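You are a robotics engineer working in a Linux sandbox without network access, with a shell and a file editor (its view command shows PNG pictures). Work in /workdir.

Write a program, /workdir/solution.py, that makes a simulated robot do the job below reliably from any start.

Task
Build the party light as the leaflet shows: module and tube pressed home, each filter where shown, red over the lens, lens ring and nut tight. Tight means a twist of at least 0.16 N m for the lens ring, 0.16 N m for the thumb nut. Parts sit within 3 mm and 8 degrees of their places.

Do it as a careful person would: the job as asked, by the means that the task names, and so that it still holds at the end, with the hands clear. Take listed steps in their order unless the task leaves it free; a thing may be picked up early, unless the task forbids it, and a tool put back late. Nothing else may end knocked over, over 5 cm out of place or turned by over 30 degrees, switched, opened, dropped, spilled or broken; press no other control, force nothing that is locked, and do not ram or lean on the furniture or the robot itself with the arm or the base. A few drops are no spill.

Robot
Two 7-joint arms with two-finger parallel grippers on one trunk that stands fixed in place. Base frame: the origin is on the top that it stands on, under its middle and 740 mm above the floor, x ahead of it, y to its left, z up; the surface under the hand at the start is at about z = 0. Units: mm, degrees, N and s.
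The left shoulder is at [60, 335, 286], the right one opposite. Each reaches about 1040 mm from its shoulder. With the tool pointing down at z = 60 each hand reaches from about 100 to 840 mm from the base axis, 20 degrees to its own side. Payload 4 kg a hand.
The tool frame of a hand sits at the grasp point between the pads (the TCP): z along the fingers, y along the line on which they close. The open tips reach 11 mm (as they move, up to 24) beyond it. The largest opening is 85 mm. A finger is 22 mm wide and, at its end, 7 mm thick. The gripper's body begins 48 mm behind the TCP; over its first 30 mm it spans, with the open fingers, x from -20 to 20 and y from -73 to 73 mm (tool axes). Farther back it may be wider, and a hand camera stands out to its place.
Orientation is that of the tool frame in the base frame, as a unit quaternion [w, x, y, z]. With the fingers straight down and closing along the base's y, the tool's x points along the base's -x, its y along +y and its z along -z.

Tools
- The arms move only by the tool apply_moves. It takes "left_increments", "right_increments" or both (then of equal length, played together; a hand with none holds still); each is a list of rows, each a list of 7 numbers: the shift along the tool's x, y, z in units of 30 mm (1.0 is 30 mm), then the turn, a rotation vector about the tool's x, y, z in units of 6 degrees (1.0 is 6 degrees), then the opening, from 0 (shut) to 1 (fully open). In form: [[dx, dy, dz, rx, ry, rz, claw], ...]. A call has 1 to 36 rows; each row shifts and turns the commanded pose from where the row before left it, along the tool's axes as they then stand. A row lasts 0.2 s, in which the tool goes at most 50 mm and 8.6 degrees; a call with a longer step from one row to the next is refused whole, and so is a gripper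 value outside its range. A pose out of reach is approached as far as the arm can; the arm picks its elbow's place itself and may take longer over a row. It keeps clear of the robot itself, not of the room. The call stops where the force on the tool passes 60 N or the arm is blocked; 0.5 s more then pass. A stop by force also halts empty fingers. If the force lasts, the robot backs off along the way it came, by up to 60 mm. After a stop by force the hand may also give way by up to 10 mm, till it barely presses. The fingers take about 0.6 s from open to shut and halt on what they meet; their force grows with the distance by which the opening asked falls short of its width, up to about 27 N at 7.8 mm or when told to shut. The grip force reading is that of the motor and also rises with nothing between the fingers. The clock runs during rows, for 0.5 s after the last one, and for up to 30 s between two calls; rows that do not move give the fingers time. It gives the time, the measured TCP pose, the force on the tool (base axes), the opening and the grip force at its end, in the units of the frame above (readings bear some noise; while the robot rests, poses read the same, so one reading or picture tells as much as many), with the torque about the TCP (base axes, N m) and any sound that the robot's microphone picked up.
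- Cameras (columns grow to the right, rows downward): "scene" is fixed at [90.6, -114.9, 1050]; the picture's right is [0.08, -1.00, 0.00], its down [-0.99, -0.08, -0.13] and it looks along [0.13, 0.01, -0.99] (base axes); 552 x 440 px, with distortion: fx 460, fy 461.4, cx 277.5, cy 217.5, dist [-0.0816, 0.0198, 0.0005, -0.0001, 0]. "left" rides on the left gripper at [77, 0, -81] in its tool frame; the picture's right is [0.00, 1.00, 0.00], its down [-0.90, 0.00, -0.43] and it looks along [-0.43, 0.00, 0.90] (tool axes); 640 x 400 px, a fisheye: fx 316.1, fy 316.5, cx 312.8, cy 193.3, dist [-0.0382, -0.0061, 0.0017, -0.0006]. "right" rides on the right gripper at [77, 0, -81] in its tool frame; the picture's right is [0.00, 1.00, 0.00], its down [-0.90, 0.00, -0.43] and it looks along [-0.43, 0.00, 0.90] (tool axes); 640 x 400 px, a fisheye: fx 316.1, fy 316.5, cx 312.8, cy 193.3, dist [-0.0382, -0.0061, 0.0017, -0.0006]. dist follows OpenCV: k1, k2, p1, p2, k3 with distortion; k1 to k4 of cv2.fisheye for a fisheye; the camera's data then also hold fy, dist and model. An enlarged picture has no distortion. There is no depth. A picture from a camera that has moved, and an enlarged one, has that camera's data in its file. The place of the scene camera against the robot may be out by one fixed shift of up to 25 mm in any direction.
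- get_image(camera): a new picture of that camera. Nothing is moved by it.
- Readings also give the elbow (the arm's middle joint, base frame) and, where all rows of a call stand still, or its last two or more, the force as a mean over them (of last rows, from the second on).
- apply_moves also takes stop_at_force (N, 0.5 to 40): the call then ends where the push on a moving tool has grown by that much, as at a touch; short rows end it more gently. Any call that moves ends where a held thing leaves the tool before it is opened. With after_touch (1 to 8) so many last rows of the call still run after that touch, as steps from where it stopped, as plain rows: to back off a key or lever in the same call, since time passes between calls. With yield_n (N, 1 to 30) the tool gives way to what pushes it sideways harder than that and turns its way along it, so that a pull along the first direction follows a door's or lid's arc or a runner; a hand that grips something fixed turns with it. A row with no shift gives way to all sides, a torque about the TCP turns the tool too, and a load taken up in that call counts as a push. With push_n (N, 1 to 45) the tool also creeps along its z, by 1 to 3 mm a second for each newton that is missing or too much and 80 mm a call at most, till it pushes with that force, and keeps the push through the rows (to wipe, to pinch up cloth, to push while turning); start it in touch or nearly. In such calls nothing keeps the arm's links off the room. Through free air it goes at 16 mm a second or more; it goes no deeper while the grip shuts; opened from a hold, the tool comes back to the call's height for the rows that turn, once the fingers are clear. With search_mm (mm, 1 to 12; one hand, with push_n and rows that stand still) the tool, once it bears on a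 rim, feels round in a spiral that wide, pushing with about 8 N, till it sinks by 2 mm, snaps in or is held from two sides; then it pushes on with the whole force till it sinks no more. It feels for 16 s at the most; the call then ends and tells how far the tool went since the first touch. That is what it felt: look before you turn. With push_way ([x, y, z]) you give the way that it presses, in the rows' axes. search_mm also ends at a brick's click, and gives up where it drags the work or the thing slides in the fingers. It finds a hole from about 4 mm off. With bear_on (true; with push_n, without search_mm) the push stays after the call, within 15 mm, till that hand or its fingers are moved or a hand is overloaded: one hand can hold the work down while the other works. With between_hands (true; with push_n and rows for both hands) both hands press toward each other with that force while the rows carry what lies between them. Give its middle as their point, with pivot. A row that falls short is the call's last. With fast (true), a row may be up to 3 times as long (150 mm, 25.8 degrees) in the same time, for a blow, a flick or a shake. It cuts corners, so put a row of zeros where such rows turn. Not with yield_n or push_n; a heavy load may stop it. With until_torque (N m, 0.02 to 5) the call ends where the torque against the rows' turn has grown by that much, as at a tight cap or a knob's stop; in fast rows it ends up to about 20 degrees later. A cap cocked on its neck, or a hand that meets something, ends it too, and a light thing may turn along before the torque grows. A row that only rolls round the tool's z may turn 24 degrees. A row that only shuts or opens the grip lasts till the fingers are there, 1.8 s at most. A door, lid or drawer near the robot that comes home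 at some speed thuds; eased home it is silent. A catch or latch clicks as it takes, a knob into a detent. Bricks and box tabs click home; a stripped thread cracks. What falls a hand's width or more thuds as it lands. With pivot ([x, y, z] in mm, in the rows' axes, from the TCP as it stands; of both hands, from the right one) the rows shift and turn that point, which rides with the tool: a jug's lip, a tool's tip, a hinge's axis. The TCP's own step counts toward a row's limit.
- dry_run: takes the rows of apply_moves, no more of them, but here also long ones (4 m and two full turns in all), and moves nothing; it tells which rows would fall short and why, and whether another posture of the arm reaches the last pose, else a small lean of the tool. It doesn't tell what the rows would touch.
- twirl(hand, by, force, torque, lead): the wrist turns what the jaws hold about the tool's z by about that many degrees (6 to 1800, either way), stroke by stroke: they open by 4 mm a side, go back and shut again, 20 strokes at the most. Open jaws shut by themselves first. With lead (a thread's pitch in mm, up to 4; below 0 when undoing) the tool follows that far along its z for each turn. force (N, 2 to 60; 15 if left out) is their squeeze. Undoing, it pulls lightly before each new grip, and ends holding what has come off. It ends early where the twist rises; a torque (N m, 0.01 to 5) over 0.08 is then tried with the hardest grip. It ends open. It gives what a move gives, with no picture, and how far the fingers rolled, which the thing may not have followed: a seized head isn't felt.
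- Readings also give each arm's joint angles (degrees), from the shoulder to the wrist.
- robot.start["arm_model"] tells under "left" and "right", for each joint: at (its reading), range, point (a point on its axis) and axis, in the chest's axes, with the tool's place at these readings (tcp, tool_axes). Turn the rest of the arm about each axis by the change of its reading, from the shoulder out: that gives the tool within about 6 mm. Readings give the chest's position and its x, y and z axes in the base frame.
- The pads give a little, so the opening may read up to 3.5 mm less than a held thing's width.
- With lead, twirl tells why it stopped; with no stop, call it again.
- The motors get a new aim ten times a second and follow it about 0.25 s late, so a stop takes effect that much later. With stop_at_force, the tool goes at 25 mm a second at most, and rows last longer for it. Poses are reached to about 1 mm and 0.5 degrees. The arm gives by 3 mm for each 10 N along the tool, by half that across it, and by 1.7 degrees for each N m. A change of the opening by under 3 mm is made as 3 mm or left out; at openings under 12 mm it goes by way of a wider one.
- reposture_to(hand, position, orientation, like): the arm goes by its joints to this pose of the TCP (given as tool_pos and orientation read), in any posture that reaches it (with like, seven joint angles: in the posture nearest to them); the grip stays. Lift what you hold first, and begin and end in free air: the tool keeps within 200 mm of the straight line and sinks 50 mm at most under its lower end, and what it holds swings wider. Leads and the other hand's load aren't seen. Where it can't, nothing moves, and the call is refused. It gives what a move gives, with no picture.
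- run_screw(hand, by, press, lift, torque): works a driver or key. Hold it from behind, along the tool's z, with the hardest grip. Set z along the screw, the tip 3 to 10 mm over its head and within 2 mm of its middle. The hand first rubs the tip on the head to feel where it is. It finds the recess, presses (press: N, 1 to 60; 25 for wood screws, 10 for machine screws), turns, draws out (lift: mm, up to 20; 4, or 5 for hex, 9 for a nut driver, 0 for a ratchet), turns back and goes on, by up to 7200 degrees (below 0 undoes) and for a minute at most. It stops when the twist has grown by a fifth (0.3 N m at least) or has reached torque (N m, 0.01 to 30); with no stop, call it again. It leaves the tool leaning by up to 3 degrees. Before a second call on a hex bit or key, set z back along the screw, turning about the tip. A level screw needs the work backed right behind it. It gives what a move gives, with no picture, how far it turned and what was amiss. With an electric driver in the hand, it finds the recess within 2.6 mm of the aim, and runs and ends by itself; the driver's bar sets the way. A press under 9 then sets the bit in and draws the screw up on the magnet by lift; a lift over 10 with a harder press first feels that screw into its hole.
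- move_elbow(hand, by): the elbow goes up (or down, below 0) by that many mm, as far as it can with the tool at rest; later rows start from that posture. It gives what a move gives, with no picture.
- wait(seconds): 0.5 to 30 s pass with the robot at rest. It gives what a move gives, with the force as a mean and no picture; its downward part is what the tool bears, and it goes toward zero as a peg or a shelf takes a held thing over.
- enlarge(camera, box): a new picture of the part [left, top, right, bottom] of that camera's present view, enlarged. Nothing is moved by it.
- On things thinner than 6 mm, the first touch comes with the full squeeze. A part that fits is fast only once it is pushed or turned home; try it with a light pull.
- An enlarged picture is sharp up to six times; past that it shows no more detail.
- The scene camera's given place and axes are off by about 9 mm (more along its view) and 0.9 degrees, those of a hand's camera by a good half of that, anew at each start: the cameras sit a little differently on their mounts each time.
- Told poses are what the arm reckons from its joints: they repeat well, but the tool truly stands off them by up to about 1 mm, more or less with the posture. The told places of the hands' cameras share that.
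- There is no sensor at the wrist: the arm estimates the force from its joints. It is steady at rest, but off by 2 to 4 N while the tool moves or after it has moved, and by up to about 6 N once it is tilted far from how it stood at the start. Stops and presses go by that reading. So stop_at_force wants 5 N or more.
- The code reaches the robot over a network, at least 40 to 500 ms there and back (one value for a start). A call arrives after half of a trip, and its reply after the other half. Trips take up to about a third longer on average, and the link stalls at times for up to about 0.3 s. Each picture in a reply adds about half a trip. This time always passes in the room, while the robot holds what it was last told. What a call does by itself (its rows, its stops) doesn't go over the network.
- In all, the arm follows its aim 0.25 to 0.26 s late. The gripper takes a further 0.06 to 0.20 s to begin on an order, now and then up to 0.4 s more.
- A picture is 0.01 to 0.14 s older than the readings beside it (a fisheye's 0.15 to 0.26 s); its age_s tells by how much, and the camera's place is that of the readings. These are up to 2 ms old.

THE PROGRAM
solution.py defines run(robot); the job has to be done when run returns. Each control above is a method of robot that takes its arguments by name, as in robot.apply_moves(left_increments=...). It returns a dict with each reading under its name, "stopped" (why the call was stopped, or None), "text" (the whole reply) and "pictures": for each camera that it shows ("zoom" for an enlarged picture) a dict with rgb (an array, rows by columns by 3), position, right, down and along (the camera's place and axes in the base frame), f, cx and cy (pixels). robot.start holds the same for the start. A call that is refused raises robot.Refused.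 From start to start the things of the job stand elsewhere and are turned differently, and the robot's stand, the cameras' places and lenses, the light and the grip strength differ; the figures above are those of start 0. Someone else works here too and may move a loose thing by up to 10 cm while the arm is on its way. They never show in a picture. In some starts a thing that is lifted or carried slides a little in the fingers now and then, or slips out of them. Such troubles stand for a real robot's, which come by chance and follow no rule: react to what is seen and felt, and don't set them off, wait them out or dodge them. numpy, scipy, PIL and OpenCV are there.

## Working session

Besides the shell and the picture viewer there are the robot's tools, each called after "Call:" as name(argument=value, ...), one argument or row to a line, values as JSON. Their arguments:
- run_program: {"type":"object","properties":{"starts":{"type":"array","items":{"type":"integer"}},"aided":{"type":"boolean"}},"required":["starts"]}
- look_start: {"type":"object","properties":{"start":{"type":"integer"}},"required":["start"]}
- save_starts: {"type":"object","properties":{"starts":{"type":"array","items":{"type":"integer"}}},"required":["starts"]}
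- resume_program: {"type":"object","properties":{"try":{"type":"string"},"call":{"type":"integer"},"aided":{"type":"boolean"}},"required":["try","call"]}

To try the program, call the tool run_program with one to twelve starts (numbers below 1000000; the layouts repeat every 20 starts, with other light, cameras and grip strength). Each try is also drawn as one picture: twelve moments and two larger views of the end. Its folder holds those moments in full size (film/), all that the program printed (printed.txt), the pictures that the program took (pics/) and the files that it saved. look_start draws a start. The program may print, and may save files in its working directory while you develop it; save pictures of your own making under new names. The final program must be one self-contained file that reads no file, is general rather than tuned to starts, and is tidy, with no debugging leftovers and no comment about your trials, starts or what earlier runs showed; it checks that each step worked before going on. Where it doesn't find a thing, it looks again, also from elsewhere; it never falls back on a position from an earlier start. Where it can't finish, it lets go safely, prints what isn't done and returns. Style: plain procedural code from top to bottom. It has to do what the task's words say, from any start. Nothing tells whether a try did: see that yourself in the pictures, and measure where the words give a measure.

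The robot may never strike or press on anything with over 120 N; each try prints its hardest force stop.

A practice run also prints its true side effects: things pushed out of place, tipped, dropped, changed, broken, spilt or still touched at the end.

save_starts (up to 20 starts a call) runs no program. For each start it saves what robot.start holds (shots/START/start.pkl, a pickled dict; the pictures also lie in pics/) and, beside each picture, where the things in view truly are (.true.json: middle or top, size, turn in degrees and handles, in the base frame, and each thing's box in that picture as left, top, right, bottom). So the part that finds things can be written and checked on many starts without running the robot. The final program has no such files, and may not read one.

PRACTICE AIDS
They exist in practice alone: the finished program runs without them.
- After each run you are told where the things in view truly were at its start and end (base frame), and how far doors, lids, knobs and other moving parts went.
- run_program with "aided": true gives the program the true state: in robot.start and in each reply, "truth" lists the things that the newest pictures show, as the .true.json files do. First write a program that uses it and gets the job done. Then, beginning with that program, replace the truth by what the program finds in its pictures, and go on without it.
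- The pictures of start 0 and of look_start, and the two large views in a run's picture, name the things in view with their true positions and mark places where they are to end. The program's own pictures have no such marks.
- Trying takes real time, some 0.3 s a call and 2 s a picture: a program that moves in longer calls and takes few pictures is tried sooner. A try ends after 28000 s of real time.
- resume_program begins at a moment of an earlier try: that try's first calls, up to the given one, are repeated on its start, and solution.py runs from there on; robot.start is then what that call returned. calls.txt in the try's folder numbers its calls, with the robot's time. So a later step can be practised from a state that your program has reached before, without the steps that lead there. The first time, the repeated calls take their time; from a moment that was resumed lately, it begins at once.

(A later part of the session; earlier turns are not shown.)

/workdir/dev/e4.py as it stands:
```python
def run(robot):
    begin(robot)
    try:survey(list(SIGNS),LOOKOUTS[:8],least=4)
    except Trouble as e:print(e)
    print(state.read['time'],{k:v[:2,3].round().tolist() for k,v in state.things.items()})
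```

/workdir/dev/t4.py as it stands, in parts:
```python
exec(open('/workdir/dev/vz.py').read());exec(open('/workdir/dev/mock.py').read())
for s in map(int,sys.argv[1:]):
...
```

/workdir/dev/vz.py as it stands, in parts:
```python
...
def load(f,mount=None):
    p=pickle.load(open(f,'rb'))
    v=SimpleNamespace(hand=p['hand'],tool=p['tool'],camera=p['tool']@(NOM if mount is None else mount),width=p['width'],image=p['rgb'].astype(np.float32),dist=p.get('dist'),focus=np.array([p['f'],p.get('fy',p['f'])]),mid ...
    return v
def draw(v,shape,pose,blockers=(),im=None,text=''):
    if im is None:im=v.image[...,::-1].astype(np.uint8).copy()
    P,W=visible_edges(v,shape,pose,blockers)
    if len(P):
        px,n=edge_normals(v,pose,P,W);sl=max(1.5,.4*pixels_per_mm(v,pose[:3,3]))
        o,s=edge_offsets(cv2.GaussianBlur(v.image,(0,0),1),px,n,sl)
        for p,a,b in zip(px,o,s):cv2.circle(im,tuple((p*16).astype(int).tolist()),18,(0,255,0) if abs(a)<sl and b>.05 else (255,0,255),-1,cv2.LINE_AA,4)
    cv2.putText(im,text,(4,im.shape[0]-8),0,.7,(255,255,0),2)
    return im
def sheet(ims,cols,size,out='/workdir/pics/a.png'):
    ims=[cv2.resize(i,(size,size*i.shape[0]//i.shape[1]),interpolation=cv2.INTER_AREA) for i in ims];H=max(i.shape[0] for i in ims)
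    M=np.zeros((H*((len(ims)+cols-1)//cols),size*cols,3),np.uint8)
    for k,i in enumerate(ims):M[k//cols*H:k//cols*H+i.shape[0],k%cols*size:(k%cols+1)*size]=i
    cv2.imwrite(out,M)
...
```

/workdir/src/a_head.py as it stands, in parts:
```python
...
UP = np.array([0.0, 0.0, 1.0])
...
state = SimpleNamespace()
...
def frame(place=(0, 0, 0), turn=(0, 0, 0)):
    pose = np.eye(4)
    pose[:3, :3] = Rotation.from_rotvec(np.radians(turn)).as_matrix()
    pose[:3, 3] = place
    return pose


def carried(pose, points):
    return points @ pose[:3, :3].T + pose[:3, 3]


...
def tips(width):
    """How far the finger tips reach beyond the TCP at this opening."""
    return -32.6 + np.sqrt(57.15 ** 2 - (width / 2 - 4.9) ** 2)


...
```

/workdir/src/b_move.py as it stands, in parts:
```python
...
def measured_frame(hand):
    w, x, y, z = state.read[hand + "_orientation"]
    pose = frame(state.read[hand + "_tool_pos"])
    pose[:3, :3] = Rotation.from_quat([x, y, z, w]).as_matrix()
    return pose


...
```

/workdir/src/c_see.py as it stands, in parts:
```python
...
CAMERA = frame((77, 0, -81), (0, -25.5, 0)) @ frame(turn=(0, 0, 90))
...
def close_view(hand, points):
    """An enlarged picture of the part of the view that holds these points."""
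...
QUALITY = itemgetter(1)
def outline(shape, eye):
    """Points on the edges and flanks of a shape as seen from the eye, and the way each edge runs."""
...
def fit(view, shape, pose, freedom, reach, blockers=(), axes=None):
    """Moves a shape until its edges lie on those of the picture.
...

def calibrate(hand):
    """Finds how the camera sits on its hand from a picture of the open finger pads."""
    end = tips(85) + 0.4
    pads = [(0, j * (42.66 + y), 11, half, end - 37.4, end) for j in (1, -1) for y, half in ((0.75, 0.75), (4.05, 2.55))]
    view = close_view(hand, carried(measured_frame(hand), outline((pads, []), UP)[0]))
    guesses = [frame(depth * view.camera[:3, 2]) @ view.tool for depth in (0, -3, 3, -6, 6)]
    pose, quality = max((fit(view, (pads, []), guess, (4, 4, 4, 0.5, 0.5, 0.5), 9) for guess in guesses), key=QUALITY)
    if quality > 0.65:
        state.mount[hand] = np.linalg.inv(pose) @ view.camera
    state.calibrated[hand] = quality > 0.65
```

```bash
cd /workdir; cut -c1-150 runs/025_start16/log.txt | awk '!/fit/ || /pads/ || $NF>0.4'; for s in 10 12 1 3 11; do echo == $s; grep -E "pads|scan|TROUBLE|!" runs/025_start$s/log.txt | cut -c1-150 | awk '/pads/{printf "%s ",$NF;next}{print}'; done
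```

```text
   3.2 park left
   3.2 travel left [319.8 180.  350.  -30.    0. ]
  12.8 park right
  12.8 travel right [  60. -630.  350.  -90.    0.]
  21.7 survey
  21.7 travel left [269.  286.5 334.  -11.8  25. ]
  26.1   fit 3 pads [267.3 283.2 333.4] moved [-1.5 -3.6 -0.5] [-0.2 -0.2  0.2] q 0.68
  26.1   fit 3 pads [265.8 283.4 336.7] moved [-3.  -3.4 -0.2] [-0.2 -0.2  0.1] q 0.59
  26.1   fit 3 pads [268.1 283.  331.8] moved [-0.7 -3.8  0.9] [-0.2 -0.3  0.1] q 0.89
  26.1   fit 3 pads [265.1 283.6 338.3] moved [-3.8 -3.2 -1.6] [-0.2 -0.2  0.1] q 0.55
  26.1   fit 3 pads [268.9 282.7 329.9] moved [ 0.2 -4.1  2. ] [-0.2 -0.2 -0. ] q 0.66
  26.1 scan left
  26.1   fit 12 module [231.1 -46.3  11.4] moved [-4.2  0.9  0. ] [0.  0.  4.1] q 0.88
  26.1   fit 12 module [230.6 -46.5  11.4] moved [-1.8  4.5  0. ] [ 0.   0.  -2.1] q 0.46
  26.1   fit 13 red [ 324.  -114.2    0. ] moved [0.  1.8 0. ] [0. 0. 0.] q 0.97
  26.1 travel left [280.2  54.8 334.  -51.3  25. ]
  38.5 scan left
  38.5   fit 18 tube [ 342.7 -251.2    0. ] moved [-1.3  0.8  0. ] [0. 0. 0.] q 0.80
  38.5   fit 19 ring [  75.4 -129.     0. ] moved [3.4 3.  0. ] [0. 0. 0.] q 0.95
  38.5   fit 20 nut [ 277.3 -225.9    0. ] moved [1.3 2.1 0. ] [0. 0. 0.] q 0.96
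  38.5   fit 21 red [ 235.7 -155.7    0. ] moved [3.7 0.3 0. ] [0. 0. 0.] q 0.96
  38.5 travel right [280.2 -54.8 334.   51.3  25. ]
  38.5 park left
  38.5 travel left [319.8 180.  350.  -30.    0. ]
  60.2   fit 23 pads [276.4 -56.5 333.7] moved [-3.7 -1.7 -0.4] [ 0.1  0.1 -0.2] q 0.29
  60.2   fit 23 pads [276.  -55.6 336. ] moved [-4.1 -0.8 -1.1] [ 0.1 -0.   0.1] q 0.23
  60.2   fit 23 pads [275.2 -59.7 330.4] moved [-4.9 -4.9 -0.7] [-0.2 -0.  -0.2] q 0.39
  60.2   fit 23 pads [280.  -62.6 338.9] moved [-0.2 -7.9 -1.2] [-0.2 -0.1  0.2] q 0.21
  60.2   fit 23 pads [276.  -58.8 327.9] moved [-4.1 -4.  -0.2] [-0.2 -0.1 -0.2] q 0.37
  60.2 scan right
  60.2   fit 28 wheel [ 521.  -330.4    0. ] moved [1.  1.6 0. ] [0. 0. 1.] q 0.59
  60.2   fit 28 wheel [ 520.2 -328.7    0. ] moved [0.2 3.3 0. ] [ 0.  0. -1.] q 0.54
  60.2   fit 28 wheel [ 520.3 -328.6    0. ] moved [-3.7 -0.6  0. ] [0.  0.  1.5] q 0.51
  60.2   fit 28 wheel [ 520.3 -328.7    0. ] moved [-3.7 -0.7  0. ] [ 0.   0.  -0.3] q 0.44
  60.2 travel right [ 269.  -286.5  334.    11.8   25. ]
  77.6   fit 32 pads [ 263.6 -284.9  333.6] moved [-5.4  1.6 -0.4] [ 0.  0. -0.] q 0.37
  77.6   fit 32 pads [ 262.7 -285.1  335.6] moved [-6.3  1.4 -1.4] [-0.1  0.   0. ] q 0.32
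  77.6   fit 32 pads [ 262.  -287.1  330.4] moved [-6.9 -0.6 -0.6] [-0.1  0.1 -0.1] q 0.40
  77.6   fit 32 pads [ 261.3 -285.4  338.7] moved [-7.8  1.1 -1.3] [-0.   0.  -0.1] q 0.28
  77.6   fit 32 pads [ 263.2 -286.9  327.8] moved [-5.7 -0.5 -0.2] [-0.2  0.1 -0.2] q 0.39
  77.6 scan right
  77.6   fit 34 housing [ 330.1 -522.9    0. ] moved [2.1 1.1 0. ] [0.  0.  0.7] q 0.50
  77.6   fit 34 housing [ 328.1 -521.1    0. ] moved [0.1 2.9 0. ] [0.  0.  1.2] q 0.57
  77.6   fit 34 housing [ 328.  -525.3    0. ] moved [-0.  -1.3  0. ] [ 0.   0.  -1.4] q 0.57
  77.6   fit 34 housing [ 328.4 -530.1    0. ] moved [ 0.4 -6.1  0. ] [ 0.   0.  -0.2] q 0.49
  77.6   fit 34 housing [ 328.7 -532.1    0. ] moved [ 0.7 -8.1  0. ] [ 0.   0.  -1.6] q 0.49
  77.6   fit 37 wheel [ 516.8 -332.1    0. ] moved [ 0.8 -0.1  0. ] [0.  0.  0.9] q 0.47
  77.6   fit 40 red [ 557.6 -557.3    0. ] moved [-2.4 -1.3  0. ] [0. 0. 0.] q 0.61
  77.6   fit 42 red [ 605.  -496.4    0. ] moved [-3.   3.6  0. ] [0. 0. 0.] q 0.58
  77.6 travel right [ 163.1 -493.2  334.   -57.7   25. ]
  99.4   fit 43 pads [ 162.9 -487.7  333.5] moved [-0.4  5.6 -0.5] [ 0.1  0.1 -0.1] q 0.34
  99.4   fit 43 pads [ 162.5 -487.   335.4] moved [-0.8  6.3 -1.6] [ 0.1  0.1 -0.1] q 0.32
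  99.4   fit 43 pads [ 156.3 -489.7  330.1] moved [-7.   3.5 -0.9] [-0.1  0.2  0. ] q 0.42
  99.4   fit 43 pads [ 161.6 -485.6  338.9] moved [-1.7  7.7 -1.1] [ 0.   0.1 -0.1] q 0.26
  99.4   fit 43 pads [ 156.8 -490.6  327.9] moved [-6.5  2.7 -0.1] [-0.   0.1  0.1] q 0.43
  99.4 scan right
  99.4   fit 45 housing [ 325.8 -523.     0. ] moved [-2.2  1.   0. ] [0.  0.  0.1] q 0.59
  99.4   fit 45 housing [ 325.4 -525.8    0. ] moved [-6.6 -1.8  0. ] [ 0.   0.  -0.7] q 0.51
  99.4   fit 45 housing [ 325.4 -520.     0. ] moved [-6.6  4.   0. ] [0.  0.  0.5] q 0.52
  99.4   fit 45 housing [ 325.8 -529.7    0. ] moved [-2.2 -1.7  0. ] [ 0.   0.  -0.3] q 0.45
  99.4   fit 45 housing [ 325.8 -515.7    0. ] moved [-2.2  8.3  0. ] [ 0.   0.  -0.5] q 0.48
  99.4   fit 45 housing [ 326.2 -513.4    0. ] moved [2.2 6.6 0. ] [0. 0. 1.] q 0.45
  99.4   fit 48 wheel [ 513.1 -332.7    0. ] moved [-2.9 -0.7  0. ] [0.  0.  0.9] q 0.51
  99.4   fit 48 wheel [ 511.9 -332.7    0. ] moved [-4.1 -0.7  0. ] [ 0.   0.  -0.8] q 0.44
  99.4   fit 48 wheel [ 511.  -331.5    0. ] moved [-1.   0.5  0. ] [0.  0.  1.3] q 0.45
  99.4   fit 48 wheel [ 511.8 -332.     0. ] moved [-0.2  4.   0. ] [ 0.   0.  -0.5] q 0.41
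  99.4   fit 51 red [ 554.2 -556.2    0. ] moved [-1.8  3.8  0. ] [0. 0. 0.] q 0.59
  99.4 travel right [ 449.5 -441.3  334.   -15.9   25. ]
 123.2   fit 52 pads [ 445.2 -437.1  333.5] moved [-4.   3.9 -0.5] [ 0.   0.  -0.1] q 0.35
 123.2   fit 52 pads [ 444.3 -436.8  335.5] moved [-4.9  4.2 -1.5] [-0.   0.1  0. ] q 0.32
 123.2   fit 52 pads [ 442.8 -438.3  330.3] moved [-6.4  2.7 -0.7] [-0.1  0.1 -0.1] q 0.39
 123.2   fit 52 pads [ 442.8 -436.4  338.9] moved [-6.4  4.6 -1.1] [-0.1  0.  -0.1] q 0.26
 123.2   fit 52 pads [ 443.9 -438.7  327.8] moved [-5.3  2.3 -0.2] [-0.1  0.1 -0.2] q 0.37
 123.2 scan right
 123.2   fit 54 housing [ 331.5 -526.2    0. ] moved [-0.5 -2.2  0. ] [0.  0.  0.1] q 0.52
 123.2   fit 54 housing [ 333.2 -527.4    0. ] moved [ 1.2 -3.4  0. ] [ 0.   0.  -1.2] q 0.53
 123.2   fit 54 housing [ 333.4 -521.7    0. ] moved [-2.6  6.3  0. ] [0.  0.  0.2] q 0.49
 123.2   fit 54 housing [ 334.3 -535.2    0. ] moved [-1.7 -7.2  0. ] [ 0.   0.  -0.2] q 0.43
 123.2   fit 54 housing [ 333.6 -532.4    0. ] moved [-2.4 -4.4  0. ] [0.  0.  0.8] q 0.42
 123.2   fit 54 housing [ 333.7 -518.6    0. ] moved [-2.3  1.4  0. ] [0.  0.  0.6] q 0.43
 123.2   fit 57 wheel [ 521.7 -333.5    0. ] moved [-2.3 -1.5  0. ] [0.  0.  0.8] q 0.43
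 123.2   fit 57 wheel [ 521.5 -333.6    0. ] moved [ 1.5 -1.6  0. ] [0. 0. 1.] q 0.41
 123.2   fit 60 red [ 562.  -558.6    0. ] moved [ 2.  -2.6  0. ] [0. 0. 0.] q 0.55
 123.2   fit 62 red [ 609.6 -498.     0. ] moved [ 1.6 -2.   0. ] [0. 0. 0.] q 0.53
 123.2 survey TROUBLE cannot find the housing, wheel, yellow, blue
== 10
0.50 0.51 0.36 0.90 0.37   33.6 scan left
  49.2 scan left
0.50 0.84 0.28 0.62 0.32   77.0 scan right
  86.6 scan right
== 12
0.56 0.40 0.60 0.28 0.84   38.1 scan left
  61.9 scan left
0.45 0.49 0.38 0.64 0.39   91.2 scan right
0.44 0.51 0.34 0.65 0.40   98.2 scan right
== 1
0.62 0.47 0.64 0.52 0.87   35.0 scan left
  58.2 scan left
0.71 0.53 0.70 0.51 0.83   85.0 scan right
  92.1 scan right
== 3
0.49 0.89 0.43 0.68 0.33   33.5 scan left
  50.2 scan left
0.88 0.62 0.61 0.56 0.47   73.1 scan right
  80.0 scan right
  87.7 scan right
  94.2 scan right
 106.3 scan left
== 11
0.53 0.69 0.49 0.89 0.29   34.1 scan left
  52.8 scan left
0.49 0.62 0.34 0.76 0.38   78.5 scan right
  86.8 scan right
  95.9 scan right
 103.6 scan right
 117.3 scan left
```

```bash
cd /workdir && cat >> dev/vz.py <<'E'
def lv(run,i,restore=True):
    f=glob.glob(f'/workdir/runs/{run}*')[-1] if '_' not in str(run) else f'/workdir/runs/{run}'
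    p=pickle.load(open(f'{f}/v{i:03d}.pkl','rb'));v=SimpleNamespace(**p['view'],image=cv2.imdecode(p['png'],1).astype(np.float32),raw=p,file=f)
    if restore:state.things=p['things'];state.held=p['held'] and SimpleNamespace(**p['held']);state.leaflet=p['leaflet'];state.wood=p['wood']
    return v
def fits(run):return pickle.load(open(f'/workdir/runs/{run}/fits.pkl','rb'))
E
cat > dev/show.py <<'E'
exec(open('/workdir/dev/vz.py').read())
ims=[];size=int(os.environ.get('Z',400))
for a in sys.argv[1:]:
    if '_' in a:run=a;F=fits(run);continue
    v=lv(run,int(a));f=[x for x in F if x['id']==int(a)]
    if f and not os.environ.get('RAW'):
        b=max(f,key=lambda x:x['q']);ims.append(draw(v,b['shape'],b['out'],b['blockers'],text=f"{run[-2:]} {a} {b['q']:.2f}"))
    else:im=v.image[...,::-1].astype(np.uint8).copy();cv2.putText(im,a,(4,24),0,.8,(255,255,0),2);ims.append(im)
sheet(ims,min(len(ims),1600//size),size)
E
Z=520 python3 dev/show.py 025_start16 23 32 025_start12 $(grep pads runs/025_start12/log.txt | awk '{print $3}' | uniq)
```

```text
(no output)
```

View /workdir/pics/a.png

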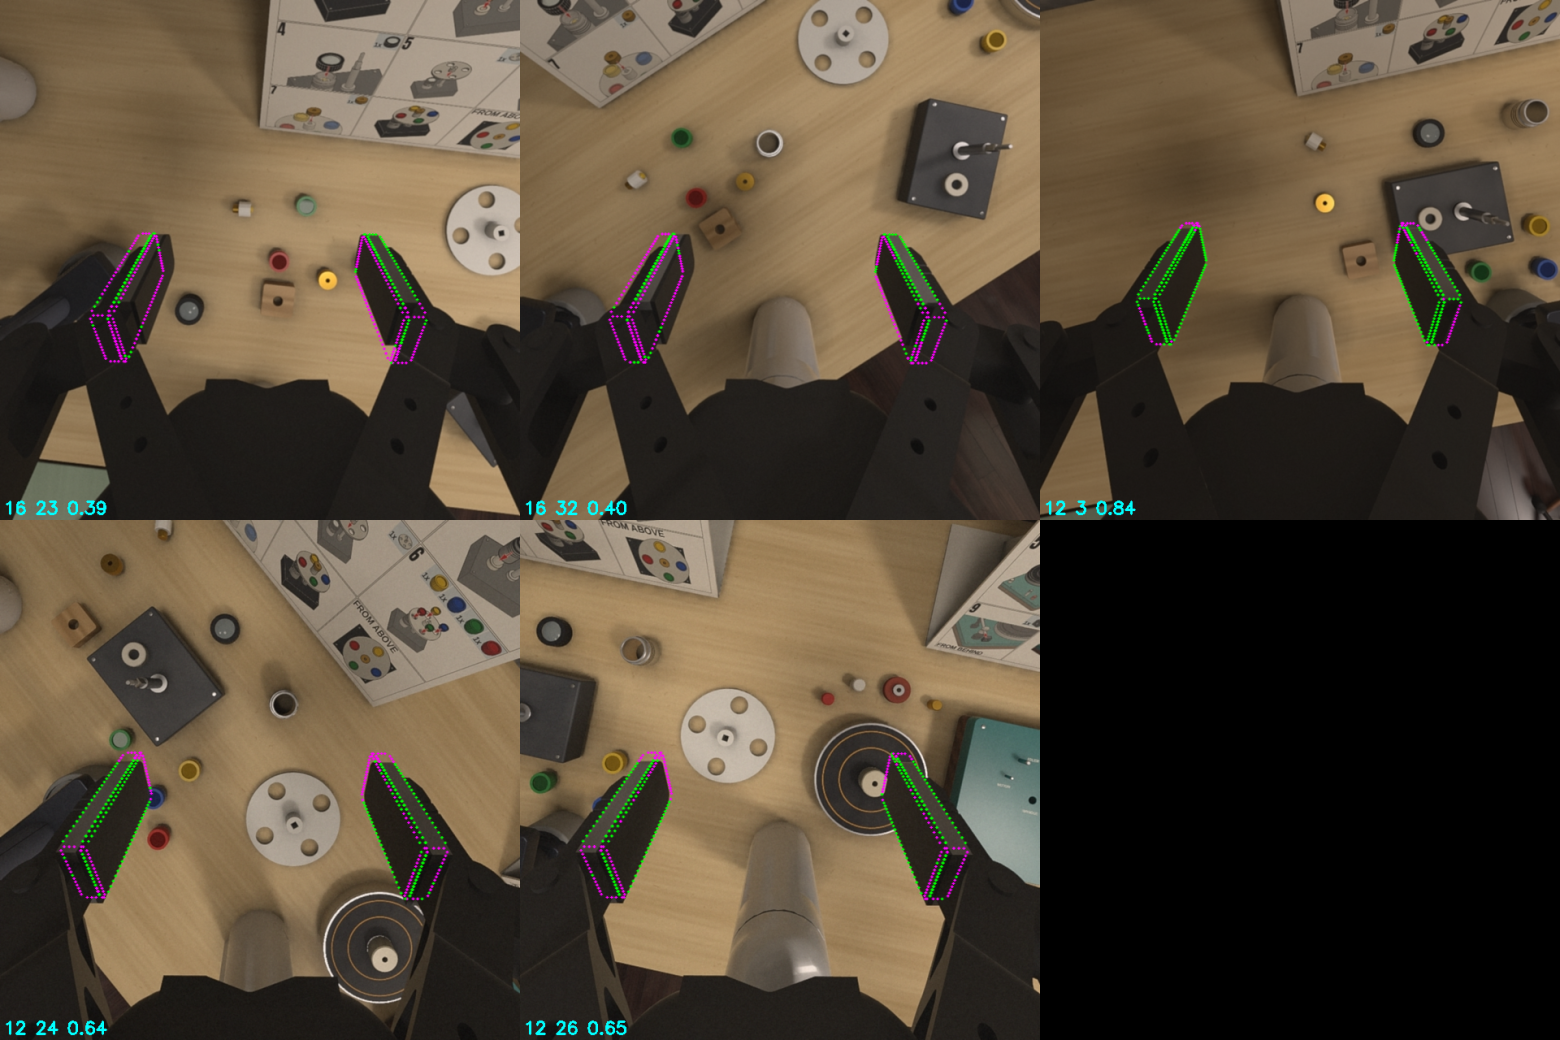

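```bash
cd /workdir && python3 - <<'E'
s=open('src/c_see.py').read()
a=s.index('def calibrate')
s=s[:a]+'''def calibrate(hand):
    """Finds how the camera sits on its hand from a picture of the open finger pads."""
    end, freedom = tips(85) + 0.4, (4, 4, 4, 0.5, 0.5, 0.5)
    pads = [(0, j * y, 11, half, end - 37.4, end) for j in (1, -1) for y, half in ((43.41, 0.75), (46.71, 2.55))], []
    view = close_view(hand, carried(measured_frame(hand), outline(pads, UP)[0]))
    pose, quality = max((fit(view, pads, frame(depth * view.camera[:3, 2]) @ view.tool, freedom, 15)
                         for depth in range(-20, 21, 2)), key=QUALITY)
    for step in (3, 1.5, 1.5):
        shifts = [sign * step * way for sign in (1, -1) for way in (view.tool[:3, 2], view.camera[:3, 2])]
        pose, quality = max([(pose, quality)] + [fit(view, pads, frame(shift) @ pose, freedom, 0) for shift in shifts],
                            key=QUALITY)
    if quality > 0.7:
        state.mount[hand] = np.linalg.inv(pose) @ view.camera
    state.calibrated[hand] = quality > 0.7
    return pose, quality
'''
open('src/c_see.py','w').write(s)
E
cat > dev/t5.py <<'E'
exec(open('/workdir/dev/vz.py').read())
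ims=[]
for run in sorted(os.path.basename(f) for f in glob.glob('runs/025*')):
    for i in sorted({f['id'] for f in fits(run) if len(f['shape'][0])==4}):
        v=lv(run,i);close_view=lambda *a:v;measured_frame=lambda h:v.tool;state.mount={};state.calibrated={};t=time.time()
        P,q=calibrate(v.hand);d=np.linalg.inv(CAMERA)@np.linalg.inv(P)@v.camera
        print(run,i,v.hand,round(q,2),d[:3,3],Rotation.from_matrix(d[:3,:3]).as_rotvec(degrees=True),round(time.time()-t,1))
E
python3 dev/t5.py
```

```text
025_start1 3 left 0.87 [-0.03  1.94 -5.78] [-0.28  0.12 -0.42] 1.8
025_start1 20 right 0.83 [ 1.62 -2.08 -6.49] [ 0.3   0.14 -0.1 ] 1.8
025_start10 3 left 0.91 [1.05 6.8  6.76] [-0.39 -0.08 -0.16] 1.8
025_start10 18 right 0.84 [-4.63  1.35  4.23] [-0.06  0.23  0.41] 1.7
025_start11 3 left 0.89 [0.35 0.98 5.55] [ 0.39 -0.16  0.26] 1.7
025_start11 25 right 0.83 [-0.71  0.13  4.93] [-0.4   0.14 -0.61] 1.7
025_start12 3 left 0.84 [ 1.51 -3.44 -6.66] [-0.21 -0.44  0.1 ] 1.6
025_start12 24 right 0.82 [ 1.72 -4.55  8.27] [ 0.11 -0.13 -0.28] 1.8
025_start12 26 right 0.85 [ 1.7  -4.49  8.27] [ 0.16 -0.13 -0.29] 1.8
025_start16 3 left 0.89 [-3.51 -0.48 -1.98] [-0.29 -0.17  0.1 ] 1.6
025_start16 23 right 0.82 [ -1.43  -6.88 -13.09] [ 0.11 -0.2  -0.1 ] 1.7
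025_start16 32 right 0.84 [ -1.4   -6.99 -13.08] [ 0.06 -0.21 -0.1 ] 1.7
025_start16 43 right 0.81 [ -1.79  -6.97 -13.08] [ 0.07 -0.04 -0.17] 1.7
025_start16 52 right 0.78 [ -1.53  -6.94 -13.09] [ 0.08 -0.15 -0.1 ] 1.7
025_start3 3 left 0.91 [1.77 4.99 4.39] [-0.06  0.57  0.19] 1.7
025_start3 25 right 0.88 [-0.75 -1.58 -0.8 ] [-0.07 -0.05 -0.02] 1.6
```

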